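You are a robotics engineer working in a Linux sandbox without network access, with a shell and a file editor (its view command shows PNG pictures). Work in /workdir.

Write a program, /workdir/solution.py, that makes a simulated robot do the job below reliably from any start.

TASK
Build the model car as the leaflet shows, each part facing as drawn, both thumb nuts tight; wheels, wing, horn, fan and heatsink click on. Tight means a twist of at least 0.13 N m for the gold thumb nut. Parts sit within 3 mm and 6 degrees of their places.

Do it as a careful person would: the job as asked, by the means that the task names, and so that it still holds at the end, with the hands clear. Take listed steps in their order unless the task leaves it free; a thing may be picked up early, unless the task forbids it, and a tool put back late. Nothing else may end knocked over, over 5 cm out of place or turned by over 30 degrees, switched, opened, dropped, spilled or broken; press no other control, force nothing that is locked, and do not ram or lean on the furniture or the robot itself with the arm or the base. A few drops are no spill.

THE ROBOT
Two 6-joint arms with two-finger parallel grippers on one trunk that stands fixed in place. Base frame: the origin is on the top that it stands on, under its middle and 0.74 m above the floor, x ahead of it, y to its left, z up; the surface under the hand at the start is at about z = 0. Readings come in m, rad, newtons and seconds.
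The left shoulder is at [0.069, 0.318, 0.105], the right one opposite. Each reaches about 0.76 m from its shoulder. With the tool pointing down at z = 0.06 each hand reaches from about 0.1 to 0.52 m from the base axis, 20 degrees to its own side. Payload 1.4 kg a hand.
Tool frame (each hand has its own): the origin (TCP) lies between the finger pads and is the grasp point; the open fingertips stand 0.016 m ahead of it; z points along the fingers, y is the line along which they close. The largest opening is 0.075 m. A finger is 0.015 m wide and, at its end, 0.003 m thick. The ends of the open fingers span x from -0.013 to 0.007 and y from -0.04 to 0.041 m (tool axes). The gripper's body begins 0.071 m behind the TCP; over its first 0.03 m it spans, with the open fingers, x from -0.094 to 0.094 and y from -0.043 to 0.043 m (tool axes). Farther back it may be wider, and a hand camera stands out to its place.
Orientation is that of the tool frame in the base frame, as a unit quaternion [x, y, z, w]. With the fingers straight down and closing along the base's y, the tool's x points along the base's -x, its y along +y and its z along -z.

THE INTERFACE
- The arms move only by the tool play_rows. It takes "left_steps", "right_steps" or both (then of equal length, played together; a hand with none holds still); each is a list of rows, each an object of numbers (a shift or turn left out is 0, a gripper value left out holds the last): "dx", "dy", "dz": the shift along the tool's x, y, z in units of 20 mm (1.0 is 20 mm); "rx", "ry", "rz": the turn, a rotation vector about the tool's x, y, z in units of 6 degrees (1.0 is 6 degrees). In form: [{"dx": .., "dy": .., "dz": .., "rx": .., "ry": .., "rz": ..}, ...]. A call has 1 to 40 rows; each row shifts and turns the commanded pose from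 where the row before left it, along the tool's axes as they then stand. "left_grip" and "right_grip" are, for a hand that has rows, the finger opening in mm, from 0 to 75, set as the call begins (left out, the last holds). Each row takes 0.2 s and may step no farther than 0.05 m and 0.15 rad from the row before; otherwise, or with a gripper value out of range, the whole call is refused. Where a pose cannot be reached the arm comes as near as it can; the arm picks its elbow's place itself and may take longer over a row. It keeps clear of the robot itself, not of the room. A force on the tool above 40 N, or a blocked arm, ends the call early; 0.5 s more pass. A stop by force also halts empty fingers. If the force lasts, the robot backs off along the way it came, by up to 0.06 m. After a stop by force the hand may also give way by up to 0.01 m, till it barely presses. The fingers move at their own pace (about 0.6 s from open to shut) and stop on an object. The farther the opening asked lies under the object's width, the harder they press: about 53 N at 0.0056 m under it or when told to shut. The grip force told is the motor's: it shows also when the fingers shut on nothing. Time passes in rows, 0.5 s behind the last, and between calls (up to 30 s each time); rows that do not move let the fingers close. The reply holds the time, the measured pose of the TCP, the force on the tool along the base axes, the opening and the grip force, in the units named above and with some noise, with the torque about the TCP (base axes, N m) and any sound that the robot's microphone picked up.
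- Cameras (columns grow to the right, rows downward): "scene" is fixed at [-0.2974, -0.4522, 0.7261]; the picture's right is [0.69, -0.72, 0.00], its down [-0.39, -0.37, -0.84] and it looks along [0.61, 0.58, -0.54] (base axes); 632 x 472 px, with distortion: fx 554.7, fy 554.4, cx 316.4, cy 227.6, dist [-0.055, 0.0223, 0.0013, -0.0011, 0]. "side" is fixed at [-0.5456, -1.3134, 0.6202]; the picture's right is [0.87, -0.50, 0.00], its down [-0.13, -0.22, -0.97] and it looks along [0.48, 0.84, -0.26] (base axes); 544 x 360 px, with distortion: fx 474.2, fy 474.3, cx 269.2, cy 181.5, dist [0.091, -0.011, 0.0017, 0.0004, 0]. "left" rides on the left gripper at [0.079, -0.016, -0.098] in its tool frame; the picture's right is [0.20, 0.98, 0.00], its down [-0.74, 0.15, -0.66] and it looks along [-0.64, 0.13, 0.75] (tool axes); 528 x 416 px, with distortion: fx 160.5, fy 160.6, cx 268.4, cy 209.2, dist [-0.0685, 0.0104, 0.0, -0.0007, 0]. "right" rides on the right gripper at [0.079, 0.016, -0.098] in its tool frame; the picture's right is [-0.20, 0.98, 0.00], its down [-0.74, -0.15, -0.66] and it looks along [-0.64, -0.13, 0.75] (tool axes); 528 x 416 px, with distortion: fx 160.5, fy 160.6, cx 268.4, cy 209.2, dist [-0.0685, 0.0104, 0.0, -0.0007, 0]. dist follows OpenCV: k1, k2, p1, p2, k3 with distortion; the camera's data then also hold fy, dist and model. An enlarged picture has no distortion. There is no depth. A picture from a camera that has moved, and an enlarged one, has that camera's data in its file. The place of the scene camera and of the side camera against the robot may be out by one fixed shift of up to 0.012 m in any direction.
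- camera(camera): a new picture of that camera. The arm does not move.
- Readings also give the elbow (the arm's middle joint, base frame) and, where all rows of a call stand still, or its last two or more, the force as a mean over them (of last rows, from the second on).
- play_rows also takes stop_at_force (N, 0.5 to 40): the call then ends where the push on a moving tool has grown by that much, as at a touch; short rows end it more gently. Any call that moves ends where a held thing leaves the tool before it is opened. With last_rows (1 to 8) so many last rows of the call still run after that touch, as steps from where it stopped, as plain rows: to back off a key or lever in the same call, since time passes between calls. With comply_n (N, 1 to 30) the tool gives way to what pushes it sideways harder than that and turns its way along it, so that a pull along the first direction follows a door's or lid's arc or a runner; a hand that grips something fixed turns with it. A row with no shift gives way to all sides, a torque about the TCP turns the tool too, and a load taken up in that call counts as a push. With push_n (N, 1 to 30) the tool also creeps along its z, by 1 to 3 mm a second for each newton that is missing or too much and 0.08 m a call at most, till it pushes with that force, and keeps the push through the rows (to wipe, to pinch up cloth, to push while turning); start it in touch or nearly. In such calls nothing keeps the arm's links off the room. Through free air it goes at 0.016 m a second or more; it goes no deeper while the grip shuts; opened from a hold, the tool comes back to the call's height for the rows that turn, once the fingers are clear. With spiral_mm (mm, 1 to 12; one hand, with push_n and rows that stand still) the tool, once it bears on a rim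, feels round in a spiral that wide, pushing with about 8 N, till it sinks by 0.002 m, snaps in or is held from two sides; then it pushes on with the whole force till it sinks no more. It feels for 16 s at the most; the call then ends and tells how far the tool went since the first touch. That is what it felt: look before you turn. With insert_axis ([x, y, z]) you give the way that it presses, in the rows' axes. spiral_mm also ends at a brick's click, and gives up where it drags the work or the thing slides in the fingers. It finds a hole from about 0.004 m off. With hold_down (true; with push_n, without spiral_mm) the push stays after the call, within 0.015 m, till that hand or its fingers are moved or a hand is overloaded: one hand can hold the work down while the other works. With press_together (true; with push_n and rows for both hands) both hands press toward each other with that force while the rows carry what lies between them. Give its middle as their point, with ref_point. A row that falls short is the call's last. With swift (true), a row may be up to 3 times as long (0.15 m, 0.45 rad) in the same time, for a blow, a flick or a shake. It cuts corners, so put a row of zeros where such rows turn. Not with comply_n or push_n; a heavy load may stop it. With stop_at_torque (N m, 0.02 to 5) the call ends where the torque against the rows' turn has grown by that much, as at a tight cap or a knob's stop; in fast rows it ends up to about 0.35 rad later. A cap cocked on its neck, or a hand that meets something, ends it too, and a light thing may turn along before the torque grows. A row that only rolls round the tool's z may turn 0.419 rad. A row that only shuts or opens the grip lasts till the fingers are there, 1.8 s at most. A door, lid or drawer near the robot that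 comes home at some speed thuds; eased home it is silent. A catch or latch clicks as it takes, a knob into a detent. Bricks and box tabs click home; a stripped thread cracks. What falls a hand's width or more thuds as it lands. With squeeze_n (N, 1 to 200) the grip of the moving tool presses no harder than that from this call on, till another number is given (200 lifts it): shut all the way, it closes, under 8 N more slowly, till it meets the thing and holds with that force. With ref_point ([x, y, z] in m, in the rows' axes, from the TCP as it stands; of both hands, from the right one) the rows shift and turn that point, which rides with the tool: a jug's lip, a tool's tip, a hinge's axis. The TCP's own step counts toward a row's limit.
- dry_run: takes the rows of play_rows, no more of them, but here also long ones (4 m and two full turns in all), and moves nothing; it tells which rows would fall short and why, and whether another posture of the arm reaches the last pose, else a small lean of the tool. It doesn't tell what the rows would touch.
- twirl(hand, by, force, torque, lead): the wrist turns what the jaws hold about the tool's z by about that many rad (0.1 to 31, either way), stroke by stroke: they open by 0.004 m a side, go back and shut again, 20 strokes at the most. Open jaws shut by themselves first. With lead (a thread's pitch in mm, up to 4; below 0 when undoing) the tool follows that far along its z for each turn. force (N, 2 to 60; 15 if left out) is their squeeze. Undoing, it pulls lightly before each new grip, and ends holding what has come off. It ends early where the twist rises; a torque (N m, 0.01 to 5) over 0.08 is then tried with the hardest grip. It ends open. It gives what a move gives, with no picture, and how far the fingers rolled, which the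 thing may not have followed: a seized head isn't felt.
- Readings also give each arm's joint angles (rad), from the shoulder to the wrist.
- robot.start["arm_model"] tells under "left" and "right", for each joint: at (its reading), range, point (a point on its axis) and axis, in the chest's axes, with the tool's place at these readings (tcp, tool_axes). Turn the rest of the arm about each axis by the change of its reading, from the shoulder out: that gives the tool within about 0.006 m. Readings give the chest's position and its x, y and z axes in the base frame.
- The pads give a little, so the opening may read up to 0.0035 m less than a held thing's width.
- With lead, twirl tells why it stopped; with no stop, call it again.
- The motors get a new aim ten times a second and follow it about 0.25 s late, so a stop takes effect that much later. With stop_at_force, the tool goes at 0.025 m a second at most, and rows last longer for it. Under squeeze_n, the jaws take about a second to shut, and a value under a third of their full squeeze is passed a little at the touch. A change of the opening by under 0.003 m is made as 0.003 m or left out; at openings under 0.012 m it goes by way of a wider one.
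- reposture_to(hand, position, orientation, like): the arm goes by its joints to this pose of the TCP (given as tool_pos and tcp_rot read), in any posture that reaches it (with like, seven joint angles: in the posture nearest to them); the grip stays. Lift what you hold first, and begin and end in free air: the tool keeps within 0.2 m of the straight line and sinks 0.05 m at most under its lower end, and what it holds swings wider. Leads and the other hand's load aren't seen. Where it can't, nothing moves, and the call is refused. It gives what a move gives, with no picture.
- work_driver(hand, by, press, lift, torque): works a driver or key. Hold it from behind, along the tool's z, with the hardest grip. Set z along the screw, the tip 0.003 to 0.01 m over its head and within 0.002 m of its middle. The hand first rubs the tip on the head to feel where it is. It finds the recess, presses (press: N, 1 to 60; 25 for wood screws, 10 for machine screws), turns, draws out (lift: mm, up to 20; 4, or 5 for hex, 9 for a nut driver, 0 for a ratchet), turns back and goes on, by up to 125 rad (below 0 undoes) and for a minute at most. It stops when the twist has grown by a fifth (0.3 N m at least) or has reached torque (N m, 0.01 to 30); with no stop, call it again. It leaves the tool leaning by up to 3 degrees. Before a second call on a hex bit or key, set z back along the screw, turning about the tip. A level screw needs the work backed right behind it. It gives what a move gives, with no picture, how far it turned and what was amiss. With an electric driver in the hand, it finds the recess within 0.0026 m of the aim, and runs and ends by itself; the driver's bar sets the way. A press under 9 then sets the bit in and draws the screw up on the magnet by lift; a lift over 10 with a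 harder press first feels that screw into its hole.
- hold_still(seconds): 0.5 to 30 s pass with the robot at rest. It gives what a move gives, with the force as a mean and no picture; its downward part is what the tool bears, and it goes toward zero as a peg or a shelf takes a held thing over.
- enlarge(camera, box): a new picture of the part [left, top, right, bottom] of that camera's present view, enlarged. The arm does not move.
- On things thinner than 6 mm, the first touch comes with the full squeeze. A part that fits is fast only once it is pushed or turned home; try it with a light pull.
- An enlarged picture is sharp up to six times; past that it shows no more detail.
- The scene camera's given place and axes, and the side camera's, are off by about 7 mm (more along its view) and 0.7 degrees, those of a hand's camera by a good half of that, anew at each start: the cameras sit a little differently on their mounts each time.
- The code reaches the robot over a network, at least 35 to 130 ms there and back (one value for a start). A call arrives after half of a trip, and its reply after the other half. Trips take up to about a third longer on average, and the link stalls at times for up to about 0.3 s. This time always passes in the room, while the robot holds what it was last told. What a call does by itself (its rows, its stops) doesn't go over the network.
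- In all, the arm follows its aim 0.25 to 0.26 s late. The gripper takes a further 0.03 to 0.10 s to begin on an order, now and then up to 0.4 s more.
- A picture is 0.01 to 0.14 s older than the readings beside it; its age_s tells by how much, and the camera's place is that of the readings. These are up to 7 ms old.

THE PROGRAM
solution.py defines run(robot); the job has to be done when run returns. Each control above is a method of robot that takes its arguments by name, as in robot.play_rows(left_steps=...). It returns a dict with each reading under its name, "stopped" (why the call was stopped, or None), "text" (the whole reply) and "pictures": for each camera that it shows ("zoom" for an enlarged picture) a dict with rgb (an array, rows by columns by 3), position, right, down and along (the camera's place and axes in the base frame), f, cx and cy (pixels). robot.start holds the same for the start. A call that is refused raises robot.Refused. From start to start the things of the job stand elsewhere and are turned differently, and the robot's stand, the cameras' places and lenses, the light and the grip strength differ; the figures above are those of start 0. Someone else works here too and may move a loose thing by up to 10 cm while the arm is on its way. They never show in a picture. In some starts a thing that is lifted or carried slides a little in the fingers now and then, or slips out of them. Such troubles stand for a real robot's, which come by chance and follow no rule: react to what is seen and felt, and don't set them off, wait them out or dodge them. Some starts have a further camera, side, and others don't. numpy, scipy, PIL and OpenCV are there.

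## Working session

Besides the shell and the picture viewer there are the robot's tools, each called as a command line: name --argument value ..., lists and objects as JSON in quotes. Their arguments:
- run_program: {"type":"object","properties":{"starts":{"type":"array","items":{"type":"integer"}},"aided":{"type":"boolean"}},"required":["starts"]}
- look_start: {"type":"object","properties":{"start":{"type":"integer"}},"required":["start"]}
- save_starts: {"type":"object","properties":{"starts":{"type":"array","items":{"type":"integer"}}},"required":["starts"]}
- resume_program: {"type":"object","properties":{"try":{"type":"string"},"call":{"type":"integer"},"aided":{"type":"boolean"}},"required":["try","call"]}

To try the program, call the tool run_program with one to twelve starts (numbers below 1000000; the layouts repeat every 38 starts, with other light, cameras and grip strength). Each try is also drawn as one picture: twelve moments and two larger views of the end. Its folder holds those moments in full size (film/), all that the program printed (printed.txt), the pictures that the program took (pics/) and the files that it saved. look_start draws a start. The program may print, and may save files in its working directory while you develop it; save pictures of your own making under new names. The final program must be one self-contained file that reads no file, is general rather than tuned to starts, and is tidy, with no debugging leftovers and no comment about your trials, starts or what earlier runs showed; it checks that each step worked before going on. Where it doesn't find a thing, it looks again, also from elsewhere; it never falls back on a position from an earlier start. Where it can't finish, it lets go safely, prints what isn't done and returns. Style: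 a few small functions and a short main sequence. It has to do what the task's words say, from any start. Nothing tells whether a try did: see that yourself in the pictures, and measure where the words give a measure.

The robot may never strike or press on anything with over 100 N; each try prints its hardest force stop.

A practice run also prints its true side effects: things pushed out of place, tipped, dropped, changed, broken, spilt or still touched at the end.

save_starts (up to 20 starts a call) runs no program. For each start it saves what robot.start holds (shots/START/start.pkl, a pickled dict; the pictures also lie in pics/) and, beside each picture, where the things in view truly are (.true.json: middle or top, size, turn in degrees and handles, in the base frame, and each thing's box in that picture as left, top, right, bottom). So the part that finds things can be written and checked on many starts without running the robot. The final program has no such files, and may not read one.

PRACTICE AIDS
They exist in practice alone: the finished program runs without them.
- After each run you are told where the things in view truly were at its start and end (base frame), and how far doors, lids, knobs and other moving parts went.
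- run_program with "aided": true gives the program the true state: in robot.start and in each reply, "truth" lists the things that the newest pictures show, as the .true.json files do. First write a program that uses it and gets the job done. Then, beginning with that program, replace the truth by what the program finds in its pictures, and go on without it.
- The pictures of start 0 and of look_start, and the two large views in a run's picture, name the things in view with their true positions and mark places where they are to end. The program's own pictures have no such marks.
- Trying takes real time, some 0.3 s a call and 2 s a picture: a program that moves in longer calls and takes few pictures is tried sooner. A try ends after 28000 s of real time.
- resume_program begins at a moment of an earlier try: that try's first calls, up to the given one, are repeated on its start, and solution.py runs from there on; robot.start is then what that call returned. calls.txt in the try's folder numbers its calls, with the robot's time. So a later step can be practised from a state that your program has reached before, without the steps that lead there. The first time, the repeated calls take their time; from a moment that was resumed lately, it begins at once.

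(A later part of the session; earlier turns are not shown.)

run_program --starts '[114,115,116,118,119,122,123,127,128,130,132,133]'

```text
start 114: the program ran to its end; ended at 861 s after 853 calls; force stops 0; side effects: none; picture: runs/045_start114/film.png
truly, at the start (base frame, m): car motor middle [0.17, 0.039, 0.022], turned -103.0 degrees; steering servo middle [0.493, 0.254, 0.017], turned -130.0 degrees; yellow receiver middle [0.176, 0.287, 0.009], turned 139.0 degrees; green speed controller middle [0.3, 0.454, 0.012], turned -92.0 degrees; hardcase battery middle [0.259, 0.048, 0.012], turned -89.0 degrees; battery strap middle [0.245, 0.23, 0.012], turned -90.0 degrees; front bumper middle [0.075, 0.486, 0.008], turned 56.0 degrees; body post middle [0.475, 0.59, 0.04], turned -90.0 degrees; body post middle [0.475, 0.54, 0.04], turned -90.0 degrees; aerial tube middle [0.474, 0.487, 0.061], turned -90.0 degrees; motor heatsink middle [0.477, -0.203, 0.009], turned -142.0 degrees; steering horn middle [0.474, 0.4, 0.006], turned 89.0 degrees; cooling fan middle [0.543, 0.563, 0.006], turned 17.0 degrees; gold thumb nut middle [0.123, 0.357, 0.007], turned -25.0 degrees; gold thumb nut middle [0.409, 0.444, 0.007], turned -63.0 degrees; rear wing middle [0.339, -0.066, 0.011], turned 3.0 degrees
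truly, at the end (base frame, m): car motor middle [0.17, 0.039, 0.022], turned -103.0 degrees; steering servo middle [0.421, 0.298, 0.05], turned -91.0 degrees; yellow receiver middle [0.421, 0.244, 0.042], turned 89.0 degrees; green speed controller middle [0.421, 0.188, 0.045], turned 90.0 degrees; hardcase battery middle [0.259, 0.048, 0.012], turned -89.0 degrees; battery strap middle [0.245, 0.23, 0.012], turned -90.0 degrees; front bumper middle [0.075, 0.486, 0.008], turned 56.0 degrees; body post middle [0.475, 0.59, 0.04], turned -90.0 degrees; body post middle [0.475, 0.54, 0.04], turned -90.0 degrees; aerial tube middle [0.474, 0.487, 0.061], turned -90.0 degrees; motor heatsink middle [0.477, -0.203, 0.009], turned -142.0 degrees; steering horn middle [0.474, 0.4, 0.006], turned 89.0 degrees; cooling fan middle [0.543, 0.563, 0.006], turned 17.0 degrees; gold thumb nut middle [0.409, 0.444, 0.007], turned -63.0 degrees; rear wing middle [0.339, -0.066, 0.011], turned 3.0 degrees; car wheel middle [0.44, -0.061, 0.034], turned -90.0 degrees

start 115: the program ran to its end; ended at 668 s after 603 calls; force stops 0; side effects: none; picture: runs/045_start115/film.png
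truly, at the start (base frame, m): car motor middle [0.208, -0.336, 0.022], turned -119.0 degrees; steering servo middle [0.259, 0.186, 0.017], turned 25.0 degrees; yellow receiver middle [0.183, 0.033, 0.009], turned 114.0 degrees; green speed controller middle [0.3, 0.25, 0.012], turned -128.0 degrees; hardcase battery middle [0.228, -0.127, 0.012], turned -153.0 degrees; battery strap middle [0.245, 0.03, 0.012], turned -90.0 degrees; front bumper middle [0.555, 0.418, 0.008], turned -162.0 degrees; body post middle [0.475, 0.39, 0.04], turned -90.0 degrees; body post middle [0.475, 0.34, 0.04], turned -90.0 degrees; aerial tube middle [0.474, 0.287, 0.061], turned -90.0 degrees; motor heatsink middle [0.278, -0.218, 0.009], turned 143.0 degrees; steering horn middle [0.219, 0.317, 0.006], turned -121.0 degrees; cooling fan middle [0.257, 0.426, 0.006], turned 78.0 degrees; gold thumb nut middle [0.401, 0.368, 0.007], turned -107.0 degrees; gold thumb nut middle [0.324, 0.46, 0.007], turned 168.0 degrees; rear wing middle [0.366, -0.295, 0.011], turned 6.0 degrees
truly, at the end (base frame, m): car motor middle [0.384, -0.096, 0.055], turned -90.0 degrees; steering servo middle [0.421, 0.098, 0.05], turned -90.0 degrees; yellow receiver middle [0.421, 0.044, 0.042], turned -90.0 degrees; green speed controller middle [0.421, -0.012, 0.045], turned -90.0 degrees; hardcase battery middle [0.362, 0.023, 0.045], turned -90.0 degrees; battery strap middle [0.245, 0.03, 0.012], turned -90.0 degrees; front bumper middle [0.134, 0.126, 0.008], turned -67.0 degrees; body post middle [0.475, 0.39, 0.04], turned -90.0 degrees; body post middle [0.473, 0.342, 0.04], turned -86.0 degrees; aerial tube middle [0.474, 0.287, 0.061], turned -90.0 degrees; motor heatsink middle [0.278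, -0.218, 0.009], turned 143.0 degrees; steering horn middle [0.219, 0.317, 0.006], turned -121.0 degrees; cooling fan middle [0.421, -0.012, 0.06], turned 2.0 degrees; gold thumb nut middle [0.401, 0.368, 0.007], turned -107.0 degrees; gold thumb nut middle [0.324, 0.46, 0.007], turned 168.0 degrees; rear wing middle [0.366, -0.295, 0.011], turned 6.0 degrees

start 116: the program ran to its end; ended at 1575 s after 1071 calls; force stops 0; side effects: none; picture: runs/045_start116/film.png
truly, at the start (base frame, m): car motor middle [0.214, -0.172, 0.022], turned 158.0 degrees; steering servo middle [0.333, 0.409, 0.017], turned 177.0 degrees; yellow receiver middle [0.34, 0.475, 0.009], turned -48.0 degrees; green speed controller middle [0.299, 0.349, 0.012], turned 94.0 degrees; hardcase battery middle [0.14, -0.053, 0.012], turned 38.0 degrees; battery strap middle [0.245, 0.03, 0.012], turned -90.0 degrees; front bumper middle [0.559, 0.403, 0.008], turned -156.0 degrees; body post middle [0.475, 0.39, 0.04], turned -90.0 degrees; body post middle [0.475, 0.34, 0.04], turned -90.0 degrees; aerial tube middle [0.474, 0.287, 0.061], turned -90.0 degrees; motor heatsink middle [0.503, -0.035, 0.009], turned 124.0 degrees; steering horn middle [0.289, 0.256, 0.006], turned 112.0 degrees; cooling fan middle [0.25, 0.141, 0.006], turned 10.0 degrees; gold thumb nut middle [0.112, 0.122, 0.007], turned 42.0 degrees; gold thumb nut middle [0.183, 0.065, 0.007], turned -40.0 degrees; rear wing middle [0.256, -0.358, 0.011], turned 80.0 degrees
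truly, at the end (base frame, m): car motor middle [0.383, -0.095, 0.055], turned -90.0 degrees; yellow receiver middle [0.421, 0.045, 0.042], turned -90.0 degrees; green speed controller middle [0.42, -0.011, 0.045], turned 90.0 degrees; hardcase battery middle [0.361, 0.024, 0.045], turned -90.0 degrees; battery strap middle [0.362, 0.024, 0.059], turned -90.0 degrees; front bumper middle [0.39, 0.195, 0.041], turned -90.0 degrees; body post middle [0.475, 0.39, 0.04], turned -90.0 degrees; body post middle [0.475, 0.34, 0.04], turned -90.0 degrees; aerial tube middle [0.48, -0.102, 0.003], turned -132.0 degrees; motor heatsink middle [0.391, -0.095, 0.08], turned 90.0 degrees; steering horn middle [0.412, 0.108, 0.067], turned -90.0 degrees; cooling fan middle [0.42, -0.011, 0.059], turned -89.0 degrees; gold thumb nut middle [0.362, 0.083, 0.068], turned -34.0 degrees; gold thumb nut middle [0.361, -0.035, 0.068], turned -129.0 degrees; rear wing middle [0.389, -0.162, 0.107], turned -89.0 degrees; car wheel middle [0.44, -0.261, 0.034], turned -90.0 degrees

start 118: the program ran to its end; ended at 675 s after 426 calls; force stops 0; side effects: none; picture: runs/045_start118/film.png
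truly, at the start (base frame, m): car motor middle [0.117, -0.075, 0.022], turned 170.0 degrees; steering servo middle [0.383, 0.616, 0.017], turned -28.0 degrees; green speed controller middle [0.637, 0.48, 0.012], turned 90.0 degrees; hardcase battery middle [0.103, 0.076, 0.012], turned -163.0 degrees; battery strap middle [0.245, 0.23, 0.012], turned -90.0 degrees; front bumper middle [0.191, 0.655, 0.008], turned -138.0 degrees; body post middle [0.475, 0.59, 0.04], turned -90.0 degrees; body post middle [0.475, 0.54, 0.04], turned -90.0 degrees; aerial tube middle [0.474, 0.487, 0.061], turned -90.0 degrees; motor heatsink middle [0.345, 0.11, 0.009], turned -72.0 degrees; steering horn middle [0.34, 0.548, 0.006], turned -39.0 degrees; cooling fan middle [0.426, 0.7, 0.006], turned 119.0 degrees; gold thumb nut middle [0.498, 0.432, 0.007], turned 159.0 degrees; rear wing middle [0.321, -0.192, 0.011], turned -117.0 degrees; car wheel middle [0.44, -0.061, 0.034], turned -90.0 degrees; car wheel middle [0.52, -0.061, 0.034], turned -90.0 degrees
truly, at the end (base frame, m): car motor middle [0.117, -0.075, 0.022], turned 170.0 degrees; steering servo middle [0.421, 0.298, 0.05], turned -90.0 degrees; green speed controller middle [0.205, 0.053, 0.012], turned -39.0 degrees; hardcase battery middle [0.103, 0.076, 0.012], turned -163.0 degrees; battery strap middle [0.248, 0.231, 0.012], turned -90.0 degrees; front bumper middle [0.191, 0.655, 0.008], turned -138.0 degrees; body post middle [0.475, 0.59, 0.04], turned -90.0 degrees; body post middle [0.475, 0.54, 0.04], turned -90.0 degrees; aerial tube middle [0.474, 0.487, 0.061], turned -90.0 degrees; motor heatsink middle [0.27, 0.115, 0.009], turned -95.0 degrees; steering horn middle [0.34, 0.548, 0.006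], turned -39.0 degrees; cooling fan middle [0.174, -0.051, 0.006], turned -120.0 degrees; gold thumb nut middle [0.498, 0.432, 0.007], turned 159.0 degrees; rear wing middle [0.321, -0.192, 0.011], turned -117.0 degrees; car wheel middle [0.44, -0.061, 0.034], turned -90.0 degrees; car wheel middle [0.52, -0.061, 0.034], turned -90.0 degrees

start 119: the program ran to its end; ended at 1400 s after 1041 calls; force stops 0; side effects: none; picture: runs/045_start119/film.png
truly, at the start (base frame, m): car motor middle [0.214, 0.172, 0.022], turned -11.0 degrees; steering servo middle [0.082, 0.483, 0.017], turned 31.0 degrees; yellow receiver middle [0.21, 0.531, 0.009], turned 80.0 degrees; green speed controller middle [0.355, 0.554, 0.012], turned 29.0 degrees; hardcase battery middle [0.336, 0.15, 0.012], turned 109.0 degrees; battery strap middle [0.245, 0.33, 0.012], turned -90.0 degrees; front bumper middle [0.198, 0.712, 0.008], turned 127.0 degrees; body post middle [0.475, 0.69, 0.04], turned -90.0 degrees; body post middle [0.475, 0.64, 0.04], turned -90.0 degrees; aerial tube middle [0.474, 0.587, 0.061], turned -90.0 degrees; motor heatsink middle [0.217, 0.007, 0.009], turned 89.0 degrees; steering horn middle [0.335, 0.704, 0.006], turned 53.0 degrees; cooling fan middle [0.398, 0.714, 0.006], turned -67.0 degrees; gold thumb nut middle [0.251, 0.433, 0.007], turned 108.0 degrees; rear wing middle [0.365, -0.039, 0.011], turned -14.0 degrees; car wheel middle [0.44, 0.039, 0.034], turned -90.0 degrees
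truly, at the end (base frame, m): car motor middle [0.384, 0.211, 0.055], turned -90.0 degrees; steering servo middle [0.422, 0.405, 0.05], turned -90.0 degrees; yellow receiver middle [0.421, 0.351, 0.042], turned 90.0 degrees; green speed controller middle [0.422, 0.295, 0.045], turned -90.0 degrees; hardcase battery middle [0.377, 0.162, 0.012], turned 122.0 degrees; battery strap middle [0.245, 0.33, 0.012], turned -90.0 degrees; front bumper middle [0.198, 0.712, 0.008], turned 127.0 degrees; body post middle [0.475, 0.69, 0.04], turned -90.0 degrees; body post middle [0.475, 0.64, 0.04], turned -90.0 degrees; aerial tube middle [0.474, 0.587, 0.061], turned -90.0 degrees; motor heatsink middle [0.217, 0.007, 0.009], turned 89.0 degrees; steering horn middle [0.335, 0.704, 0.006], turned 53.0 degrees; cooling fan middle [0.398, 0.714, 0.006], turned -67.0 degrees; gold thumb nut middle [0.251, 0.433, 0.007], turned 108.0 degrees; rear wing middle [0.365, -0.039, 0.011], turned -14.0 degrees; car wheel middle [0.44, 0.039, 0.034], turned -90.0 degrees

start 122: the program ran to its end; ended at 2140 s after 1568 calls; force stops 0; side effects: none; picture: runs/045_start122/film.png
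truly, at the start (base frame, m): car motor middle [0.178, 0.063, 0.022], turned 83.0 degrees; steering servo middle [0.241, 0.552, 0.017], turned 48.0 degrees; yellow receiver middle [0.576, 0.658, 0.009], turned -55.0 degrees; green speed controller middle [0.122, 0.412, 0.012], turned -14.0 degrees; hardcase battery middle [0.167, 0.178, 0.012], turned -168.0 degrees; battery strap middle [0.245, 0.38, 0.012], turned -90.0 degrees; front bumper middle [0.314, 0.836, 0.008], turned -88.0 degrees; body post middle [0.475, 0.74, 0.04], turned -90.0 degrees; body post middle [0.475, 0.69, 0.04], turned -90.0 degrees; aerial tube middle [0.474, 0.637, 0.061], turned -90.0 degrees; motor heatsink middle [0.219, 0.274, 0.009], turned -77.0 degrees; cooling fan middle [0.155, 0.644, 0.006], turned 49.0 degrees; gold thumb nut middle [0.375, 0.728, 0.007], turned -171.0 degrees; rear wing middle [0.448, 0.216, 0.011], turned 178.0 degrees; car wheel middle [0.44, 0.089, 0.034], turned -90.0 degrees; car wheel middle [0.52, 0.089, 0.034], turned -90.0 degrees
truly, at the end (base frame, m): car motor middle [0.244, 0.112, 0.024], turned 98.0 degrees; steering servo middle [0.418, 0.447, 0.047], turned -90.0 degrees; yellow receiver middle [0.42, 0.393, 0.039], turned -90.0 degrees; green speed controller middle [0.419, 0.338, 0.042], turned -90.0 degrees; hardcase battery middle [0.111, 0.174, 0.012], turned -168.0 degrees; battery strap middle [0.245, 0.38, 0.012], turned -90.0 degrees; front bumper middle [0.303, -0.003, 0.008], turned -160.0 degrees; body post middle [0.475, 0.74, 0.04], turned -90.0 degrees; body post middle [0.475, 0.69, 0.04], turned -90.0 degrees; aerial tube middle [0.474, 0.637, 0.061], turned -90.0 degrees; motor heatsink middle [0.231, 0.291, 0.015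], turned -33.0 degrees; steering horn middle [0.301, 0.683, 0.006], turned -43.0 degrees; cooling fan middle [0.155, 0.644, 0.006], turned 49.0 degrees; gold thumb nut middle [0.375, 0.728, 0.007], turned -171.0 degrees; gold thumb nut middle [0.406, 0.573, 0.007], turned -134.0 degrees; rear wing middle [0.394, 0.029, 0.019], turned 150.0 degrees

start 123: the program ran to its end; ended at 1150 s after 776 calls; force stops 0; side effects: none; picture: runs/045_start123/film.png
truly, at the start (base frame, m): car motor middle [0.284, -0.12, 0.022], turned 75.0 degrees; steering servo middle [0.284, 0.429, 0.017], turned 173.0 degrees; yellow receiver middle [0.505, 0.728, 0.009], turned 6.0 degrees; green speed controller middle [0.314, 0.53, 0.012], turned -33.0 degrees; hardcase battery middle [0.128, 0.099, 0.012], turned -69.0 degrees; battery strap middle [0.245, 0.28, 0.012], turned -90.0 degrees; front bumper middle [0.577, 0.572, 0.008], turned 180.0 degrees; body post middle [0.475, 0.64, 0.04], turned -90.0 degrees; body post middle [0.475, 0.59, 0.04], turned -90.0 degrees; aerial tube middle [0.474, 0.537, 0.061], turned -90.0 degrees; motor heatsink middle [0.387, -0.13, 0.009], turned -29.0 degrees; steering horn middle [0.392, 0.663, 0.006], turned -165.0 degrees; cooling fan middle [0.243, 0.732, 0.006], turned 110.0 degrees; gold thumb nut middle [0.415, 0.524, 0.007], turned 6.0 degrees; gold thumb nut middle [0.335, 0.464, 0.007], turned -76.0 degrees; rear wing middle [0.353, 0.047, 0.011], turned 172.0 degrees
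truly, at the end (base frame, m): car motor middle [0.384, 0.154, 0.055], turned -91.0 degrees; steering servo middle [0.421, 0.348, 0.05], turned -90.0 degrees; yellow receiver middle [0.421, 0.294, 0.042], turned -90.0 degrees; green speed controller middle [0.421, 0.238, 0.045], turned -90.0 degrees; hardcase battery middle [0.362, 0.273, 0.045], turned -90.0 degrees; battery strap middle [0.245, 0.28, 0.012], turned -90.0 degrees; front bumper middle [0.577, 0.572, 0.008], turned 180.0 degrees; body post middle [0.475, 0.64, 0.04], turned -90.0 degrees; body post middle [0.475, 0.59, 0.04], turned -90.0 degrees; aerial tube middle [0.474, 0.537, 0.061], turned -90.0 degrees; motor heatsink middle [0.387, -0.13, 0.009], turned -29.0 degrees; steering horn middle [0.391, 0.345, 0.039], turned -57.0 degrees; cooling fan middle [0.421, 0.238, 0.059], turned -90.0 degrees; gold thumb nut middle [0.415, 0.524, 0.007], turned 6.0 degrees; gold thumb nut middle [0.335, 0.464, 0.007], turned -76.0 degrees; rear wing middle [0.353, 0.047, 0.011], turned 172.0 degrees

start 127: the program ran to its end; ended at 612 s after 474 calls; force stops 0; side effects: none; picture: runs/045_start127/film.png
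truly, at the start (base frame, m): car motor middle [0.191, -0.083, 0.022], turned -110.0 degrees; steering servo middle [0.489, 0.367, 0.017], turned 63.0 degrees; yellow receiver middle [0.173, 0.598, 0.009], turned 143.0 degrees; green speed controller middle [0.234, 0.64, 0.012], turned -86.0 degrees; hardcase battery middle [0.135, 0.166, 0.012], turned -175.0 degrees; battery strap middle [0.245, 0.28, 0.012], turned -90.0 degrees; front bumper middle [0.32, 0.533, 0.008], turned 112.0 degrees; body post middle [0.475, 0.64, 0.04], turned -90.0 degrees; body post middle [0.475, 0.59, 0.04], turned -90.0 degrees; aerial tube middle [0.474, 0.537, 0.061], turned -90.0 degrees; motor heatsink middle [0.474, -0.166, 0.009], turned 66.0 degrees; steering horn middle [0.302, 0.153, 0.006], turned -115.0 degrees; cooling fan middle [0.323, 0.719, 0.006], turned -38.0 degrees; gold thumb nut middle [0.488, 0.472, 0.007], turned -34.0 degrees; rear wing middle [0.267, 0.006, 0.011], turned 75.0 degrees; car wheel middle [0.44, -0.011, 0.034], turned -90.0 degrees
truly, at the end (base frame, m): car motor middle [0.191, -0.083, 0.022], turned -110.0 degrees; steering servo middle [0.421, 0.348, 0.05], turned -90.0 degrees; yellow receiver middle [0.421, 0.294, 0.042], turned -91.0 degrees; green speed controller middle [0.421, 0.238, 0.045], turned -90.0 degrees; hardcase battery middle [0.135, 0.166, 0.012], turned -175.0 degrees; battery strap middle [0.245, 0.28, 0.012], turned -90.0 degrees; front bumper middle [0.32, 0.533, 0.008], turned 112.0 degrees; body post middle [0.475, 0.64, 0.04], turned -90.0 degrees; body post middle [0.475, 0.59, 0.04], turned -90.0 degrees; aerial tube middle [0.474, 0.537, 0.061], turned -90.0 degrees; motor heatsink middle [0.474, -0.166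, 0.009], turned 66.0 degrees; steering horn middle [0.302, 0.153, 0.006], turned -115.0 degrees; cooling fan middle [0.323, 0.719, 0.006], turned -38.0 degrees; gold thumb nut middle [0.575, 0.535, 0.007], turned -148.0 degrees; gold thumb nut middle [0.488, 0.472, 0.007], turned -34.0 degrees; rear wing middle [0.267, 0.006, 0.011], turned 75.0 degrees

start 128: the program ran to its end; ended at 1107 s after 878 calls; force stops 0; side effects: none; picture: runs/045_start128/film.png
truly, at the start (base frame, m): car motor middle [0.12, -0.149, 0.022], turned 150.0 degrees; steering servo middle [0.248, 0.115, 0.017], turned -107.0 degrees; yellow receiver middle [0.153, 0.141, 0.009], turned 30.0 degrees; green speed controller middle [0.608, 0.238, 0.012], turned -150.0 degrees; hardcase battery middle [0.278, -0.217, 0.012], turned -75.0 degrees; battery strap middle [0.245, -0.07, 0.012], turned -90.0 degrees; front bumper middle [0.35, 0.227, 0.008], turned 180.0 degrees; body post middle [0.475, 0.29, 0.04], turned -90.0 degrees; body post middle [0.475, 0.24, 0.04], turned -90.0 degrees; aerial tube middle [0.474, 0.187, 0.061], turned -90.0 degrees; motor heatsink middle [0.699, -0.392, 0.009], turned -178.0 degrees; cooling fan middle [0.284, 0.342, 0.006], turned -103.0 degrees; gold thumb nut middle [0.389, 0.129, 0.007], turned -45.0 degrees; gold thumb nut middle [0.508, -0.018, 0.007], turned 70.0 degrees; rear wing middle [0.163, -0.459, 0.011], turned 158.0 degrees; car wheel middle [0.44, -0.361, 0.034], turned -90.0 degrees
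truly, at the end (base frame, m): car motor middle [0.385, -0.195, 0.055], turned -90.0 degrees; steering servo middle [0.422, -0.001, 0.05], turned -90.0 degrees; yellow receiver middle [0.421, -0.055, 0.042], turned -90.0 degrees; green speed controller middle [0.422, -0.111, 0.045], turned 90.0 degrees; hardcase battery middle [0.362, -0.077, 0.045], turned -90.0 degrees; battery strap middle [0.362, -0.076, 0.059], turned -90.0 degrees; front bumper middle [0.389, 0.096, 0.041], turned -90.0 degrees; body post middle [0.475, 0.29, 0.04], turned -90.0 degrees; body post middle [0.475, 0.24, 0.04], turned -90.0 degrees; aerial tube middle [0.474, 0.187, 0.061], turned -90.0 degrees; motor heatsink middle [0.393, -0.195, 0.08], turned -89.0 degrees; steering horn middle [0.413, 0.009, 0.067], turned -90.0 degrees; cooling fan middle [0.422, -0.111, 0.059], turned 90.0 degrees; gold thumb nut middle [0.389, 0.129, 0.007], turned -45.0 degrees; gold thumb nut middle [0.508, -0.023, 0.007], turned 71.0 degrees; rear wing middle [0.163, -0.459, 0.011], turned 158.0 degrees

start 130: the program ran to its end; ended at 1647 s after 1239 calls; force stops 0; side effects: none; picture: runs/045_start130/film.png
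truly, at the start (base frame, m): car motor middle [0.116, -0.129, 0.022], turned -81.0 degrees; steering servo middle [0.347, 0.423, 0.017], turned -49.0 degrees; yellow receiver middle [0.243, 0.322, 0.009], turned -161.0 degrees; green speed controller middle [0.536, 0.573, 0.012], turned -65.0 degrees; hardcase battery middle [0.188, -0.003, 0.012], turned 26.0 degrees; battery strap middle [0.245, 0.13, 0.012], turned -90.0 degrees; front bumper middle [0.262, 0.536, 0.008], turned -173.0 degrees; body post middle [0.475, 0.49, 0.04], turned -90.0 degrees; body post middle [0.475, 0.44, 0.04], turned -90.0 degrees; aerial tube middle [0.474, 0.387, 0.061], turned -90.0 degrees; motor heatsink middle [0.403, -0.295, 0.009], turned 123.0 degrees; steering horn middle [0.304, 0.032, 0.006], turned 115.0 degrees; cooling fan middle [0.179, 0.167, 0.006], turned -179.0 degrees; gold thumb nut middle [0.192, 0.273, 0.007], turned -136.0 degrees; gold thumb nut middle [0.293, 0.189, 0.007], turned 167.0 degrees; rear wing middle [0.256, -0.189, 0.011], turned -8.0 degrees
truly, at the end (base frame, m): car motor middle [0.383, 0.005, 0.055], turned -89.0 degrees; steering servo middle [0.421, 0.199, 0.05], turned -90.0 degrees; yellow receiver middle [0.421, 0.144, 0.042], turned 90.0 degrees; green speed controller middle [0.421, 0.089, 0.045], turned -90.0 degrees; hardcase battery middle [0.362, 0.124, 0.045], turned 90.0 degrees; battery strap middle [0.362, 0.123, 0.059], turned -90.0 degrees; front bumper middle [0.391, 0.295, 0.041], turned -90.0 degrees; body post middle [0.475, 0.49, 0.04], turned -90.0 degrees; body post middle [0.475, 0.44, 0.04], turned -90.0 degrees; aerial tube middle [0.474, 0.387, 0.061], turned -90.0 degrees; motor heatsink middle [0.391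, 0.005, 0.08], turned 90.0 degrees; steering horn middle [0.413, 0.209, 0.067], turned -89.0 degrees; cooling fan middle [0.421, 0.089, 0.059], turned 180.0 degrees; gold thumb nut middle [0.362, 0.065, 0.068], turned 79.0 degrees; gold thumb nut middle [0.362, 0.183, 0.068], turned 119.0 degrees; rear wing middle [0.389, -0.062, 0.108], turned -90.0 degrees

start 132: the program ran to its end; ended at 1572 s after 1450 calls; force stops 1, the hardest at 40 N; side effects: none; picture: runs/045_start132/film.png
truly, at the start (base frame, m): car motor middle [0.163, -0.131, 0.022], turned 84.0 degrees; steering servo middle [0.292, 0.054, 0.017], turned 61.0 degrees; yellow receiver middle [0.46, 0.152, 0.009], turned 174.0 degrees; green speed controller middle [0.188, 0.092, 0.012], turned -55.0 degrees; hardcase battery middle [0.236, 0.222, 0.012], turned -44.0 degrees; battery strap middle [0.245, 0.03, 0.012], turned -90.0 degrees; front bumper middle [0.353, 0.349, 0.008], turned -109.0 degrees; body post middle [0.475, 0.39, 0.04], turned -90.0 degrees; body post middle [0.475, 0.34, 0.04], turned -90.0 degrees; aerial tube middle [0.474, 0.287, 0.061], turned -90.0 degrees; motor heatsink middle [0.06, -0.14, 0.009], turned -161.0 degrees; steering horn middle [0.157, 0.341, 0.006], turned -89.0 degrees; cooling fan middle [0.455, 0.463, 0.006], turned -94.0 degrees; gold thumb nut middle [0.358, -0.144, 0.007], turned -149.0 degrees; rear wing middle [0.325, -0.308, 0.011], turned 6.0 degrees; car wheel middle [0.44, -0.261, 0.034], turned -90.0 degrees
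truly, at the end (base frame, m): steering servo middle [0.409, 0.104, 0.052], turned -85.0 degrees; yellow receiver middle [0.082, -0.102, 0.013], turned -174.0 degrees; green speed controller middle [0.188, 0.092, 0.012], turned -55.0 degrees; hardcase battery middle [0.236, 0.222, 0.012], turned -44.0 degrees; battery strap middle [0.245, 0.03, 0.012], turned -90.0 degrees; front bumper middle [0.353, 0.349, 0.008], turned -109.0 degrees; body post middle [0.475, 0.39, 0.04], turned -90.0 degrees; body post middle [0.475, 0.34, 0.04], turned -90.0 degrees; aerial tube middle [0.474, 0.287, 0.061], turned -90.0 degrees; motor heatsink middle [0.06, -0.14, 0.009], turned -161.0 degrees; steering horn middle [0.157, 0.341, 0.006], turned -89.0 degrees; cooling fan middle [0.455, 0.463, 0.006], turned -94.0 degrees; gold thumb nut middle [0.36, -0.144, 0.007], turned -148.0 degrees; gold thumb nut middle [0.555, 0.487, 0.007], turned -56.0 degrees; rear wing middle [0.325, -0.308, 0.011], turned 6.0 degrees; car wheel middle [0.44, -0.261, 0.034], turned -90.0 degrees

start 133: the program ran to its end; ended at 1150 s after 1111 calls; force stops 0; side effects: none; picture: runs/045_start133/film.png
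truly, at the start (base frame, m): car motor middle [0.334, -0.436, 0.022], turned 5.0 degrees; steering servo middle [0.356, 0.26, 0.017], turned 84.0 degrees; yellow receiver middle [0.238, 0.307, 0.009], turned 76.0 degrees; green speed controller middle [0.629, 0.229, 0.012], turned 16.0 degrees; hardcase battery middle [0.131, -0.003, 0.012], turned -148.0 degrees; battery strap middle [0.245, -0.07, 0.012], turned -90.0 degrees; front bumper middle [0.352, 0.362, 0.008], turned -47.0 degrees; body post middle [0.475, 0.29, 0.04], turned -90.0 degrees; body post middle [0.475, 0.24, 0.04], turned -90.0 degrees; aerial tube middle [0.474, 0.187, 0.061], turned -90.0 degrees; motor heatsink middle [0.216, -0.284, 0.009], turned -31.0 degrees; cooling fan middle [0.136, 0.137, 0.006], turned -161.0 degrees; gold thumb nut middle [0.412, 0.083, 0.007], turned -48.0 degrees; gold thumb nut middle [0.307, -0.027, 0.007], turned 104.0 degrees; rear wing middle [0.155, -0.43, 0.011], turned 166.0 degrees; car wheel middle [0.44, -0.361, 0.034], turned -90.0 degrees
truly, at the end (base frame, m): car motor middle [0.334, -0.436, 0.022], turned 5.0 degrees; steering servo middle [0.421, -0.002, 0.05], turned -91.0 degrees; yellow receiver middle [0.421, -0.056, 0.042], turned -90.0 degrees; green speed controller middle [0.421, -0.112, 0.045], turned -90.0 degrees; hardcase battery middle [0.131, -0.003, 0.012], turned -148.0 degrees; battery strap middle [0.245, -0.069, 0.012], turned -90.0 degrees; front bumper middle [0.352, 0.362, 0.008], turned -47.0 degrees; body post middle [0.475, 0.29, 0.04], turned -90.0 degrees; body post middle [0.475, 0.24, 0.04], turned -90.0 degrees; aerial tube middle [0.474, 0.187, 0.061], turned -90.0 degrees; motor heatsink middle [0.216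, -0.284, 0.009], turned -31.0 degrees; cooling fan middle [0.136, 0.137, 0.006], turned -161.0 degrees; gold thumb nut middle [0.317, 0.076, 0.007], turned 25.0 degrees; gold thumb nut middle [0.307, -0.027, 0.007], turned 104.0 degrees; rear wing middle [0.155, -0.43, 0.011], turned 166.0 degrees; car wheel middle [0.44, -0.361, 0.034], turned -90.0 degrees
```

```bash
cd /workdir; cat dev/sm; echo; cat dev/lg; echo; N=6 W=170 dev/sm 045 | cut -c1-200 | head -120
```

```text
#!/bin/bash
# sm batch : troubles and the end of these runs
for d in /workdir/runs/$1*; do echo "== $(basename $d) fitted $(grep -c FITTED $d/log.txt) $(tail -1 $d/log.txt | cut -c1-100)"
grep "TROUBLE\|GIVEUP\|Error\|MISSING\|REFUSED\|stopped in\|NOTE.*left the\|out of reach" $d/log.txt | grep -v "sank and bears" | sed 's/  */ /g; s/ t[0-9]* c[0-9]*\]/]/; s/TROUBLE //' | cut -c1-${W:-110} | uniq -f1 | head -${N:-8}; done

#!/bin/bash
# lg [run] : log without the survey noise; X = more to leave out, N = lines, W = width
d=${1:-$(ls -d /workdir/runs/* | tail -1)}; [ -d "$d" ] || d=$(ls -d /workdir/runs/*$1* | tail -1)
grep -v "suspect\|\] view \|sight \|direct \|CMP\|${X:-in hand\|look }" $d/log.txt | sed 's/  */ /g; s/\[ /[/g; s/ t[0-9]* c[0-9]*\]/]/' | cut -c1-${W:-150} | sed -n "${F:-1},\$p" | head -${N:-60}

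== 045_start114 fitted 3 [853 t860 c236] END 3 ['motor']
[452] CMP heatsink MISSING [array([ 87., -433.])]
[453] NOTE left None ["left hand out of reach, approached as far as the arm can: row 28 (row 28: the arm would meet the robot's body; short by 0.01 m and 0.017 rad)"] F [
[453] the left arm was stopped on its way
[454] NOTE left None ["left hand out of reach, approached as far as the arm can: row 2 (row 2: the arm would meet the robot's body; short by 0.011 m and 0.017 rad)"] F [-
[454] the left arm was stopped on its way
[455] NOTE left None ["left hand out of reach, approached as far as the arm can: row 1 (row 1: the arm would meet the robot's body; short by 0.009 m and 0.035 rad)"] F [-
== 045_start115 fitted 5 [603 t667 c64] END 5 ['fan']
[101] the bumper has been moved
[601] GIVEUP fan
== 045_start116 fitted 13 
[390] NOTE left stopped in row 4 (left hand): the held thing left the tool; the commanded pose is now the measured one ['stopped in row 4 (left hand): the held thing left
[390] the battery has slipped out of the fingers
[399] the battery is not where it was
[933] NOTE right stopped in row 31 (right hand): the held thing left the tool; the commanded pose is now the measured one ['stopped in row 31 (right hand): the held thing
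[1057] no free way for the left arm
[1071] GIVEUP aerial
== 045_start118 fitted 1 [426 t675 c137] END 1 ['receiver']
[280] CMP thumb nut MISSING [array([108., 202.])]
[280] no grasp takes the receiver to its seat
[424] GIVEUP receiver
== 045_start119 fitted 4 [1041 t1399 c369] END 4 ['battery']
[420] the servo is nowhere to be seen
[420] CMP servo MISSING [array([-308., 153.])]
[420] CMP receiver MISSING [array([-180., 201.])]
[420] CMP speed controller MISSING [array([-35., 224.])]
[420] CMP fan MISSING [array([ 8., 384.])]
[420] CMP horn MISSING [array([-61.36, 378.79])]
== 045_start122 fitted 3 [1568 t2139 c421] END 3 ['motor']
[164] NOTE left stopped in row 11 (left hand): the held thing left the tool; the commanded pose is now the measured one ['stopped in row 11 (left hand): the held thing le
[164] the wing has slipped out of the fingers
[467] the speed controller doesn't enter its seat
[531] the speed controller has missed its seat
[571] the motor is not where it was
[771] the motor doesn't enter its seat
== 045_start123 fitted 6 [776 t1149 c120] END 6 ['horn']
[163] no grasp takes the bumper to its seat
[444] the horn is not on its seat
[612] the horn is nowhere to be seen
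[774] GIVEUP horn
== 045_start127 fitted 3 [474 t611 c246] END 3 ['motor']
[134] the thumb nut is nowhere to be seen
[195] the receiver is not where it was
[295] the motor is not where it was
[472] GIVEUP motor
== 045_start128 fitted 10 [878 t1107 c606] END 10 ['thumb nut']
[290] no grasp takes the horn to its seat
[416] the motor is not where it was
[472] the battery is not where it was
[841] the thumb nut is not where it was
[873] the right arm can't reach that far
[874] NOTE right stopped in row 2 (right hand): the force on the tool changed by as much as was asked; the commanded pose now lies on the row's line, as far along as the 
== 045_start130 fitted 12 [1239 t1647 c164] END 12 ['wing']
[917] NOTE left stopped in row 20 (left hand): the held thing left the tool; the commanded pose is now the measured one ['stopped in row 20 (left hand): the held thing le
[944] the left arm can't reach that far
[1006] the hands can't get at a place to press
[1237] GIVEUP wing
== 045_start132 fitted 1 [1450 t1571 c355] END 1 ['receiver']
[678] CMP motor MISSING [array([-233.71, -160.29])]
[678] CMP horn MISSING [array([-225.04, 311.14])]
[678] CMP heatsink MISSING [array([-330., -170.])]
[678] CMP thumb nut MISSING [array([ -32., -174.])]
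[683] the servo has been moved
[690] the servo is not where it was
== 045_start133 fitted 3 [1111 t1149 c361] END 3 ['motor']
[306] CMP horn MISSING []
[309] the receiver is not where it was
[419] the speed controller has been moved
[577] the motor is not where it was
[1109] no grasp takes the motor to its seat
[1109] GIVEUP motor
```

```bash
cd /workdir; wc dev/src/*; ls runs | tail -14; df -h /workdir | tail -1
```

```text
   206   1071   8414 dev/src/10_geometry.py
    32    241   1618 dev/src/20_kinematics.py
   152   1774  11369 dev/src/30_models.py
   174   1208   9901 dev/src/40_vision.py
    23    289   2547 dev/src/45_dev.py
   289   2016  16135 dev/src/50_arm.py
   181   1285  10455 dev/src/60_cell.py
   129   1000   7931 dev/src/70_survey.py
   206   1539  11598 dev/src/80_plan.py
   550   3378  27249 dev/src/90_handle.py
  1942  13801 107217 total
044_start93
044_start98
045_start114
045_start115
045_start116
045_start118
045_start119
045_start122
045_start123
045_start127
045_start128
045_start130
045_start132
045_start133
/dev/vda        252G  9.7G   72G  12% /
```

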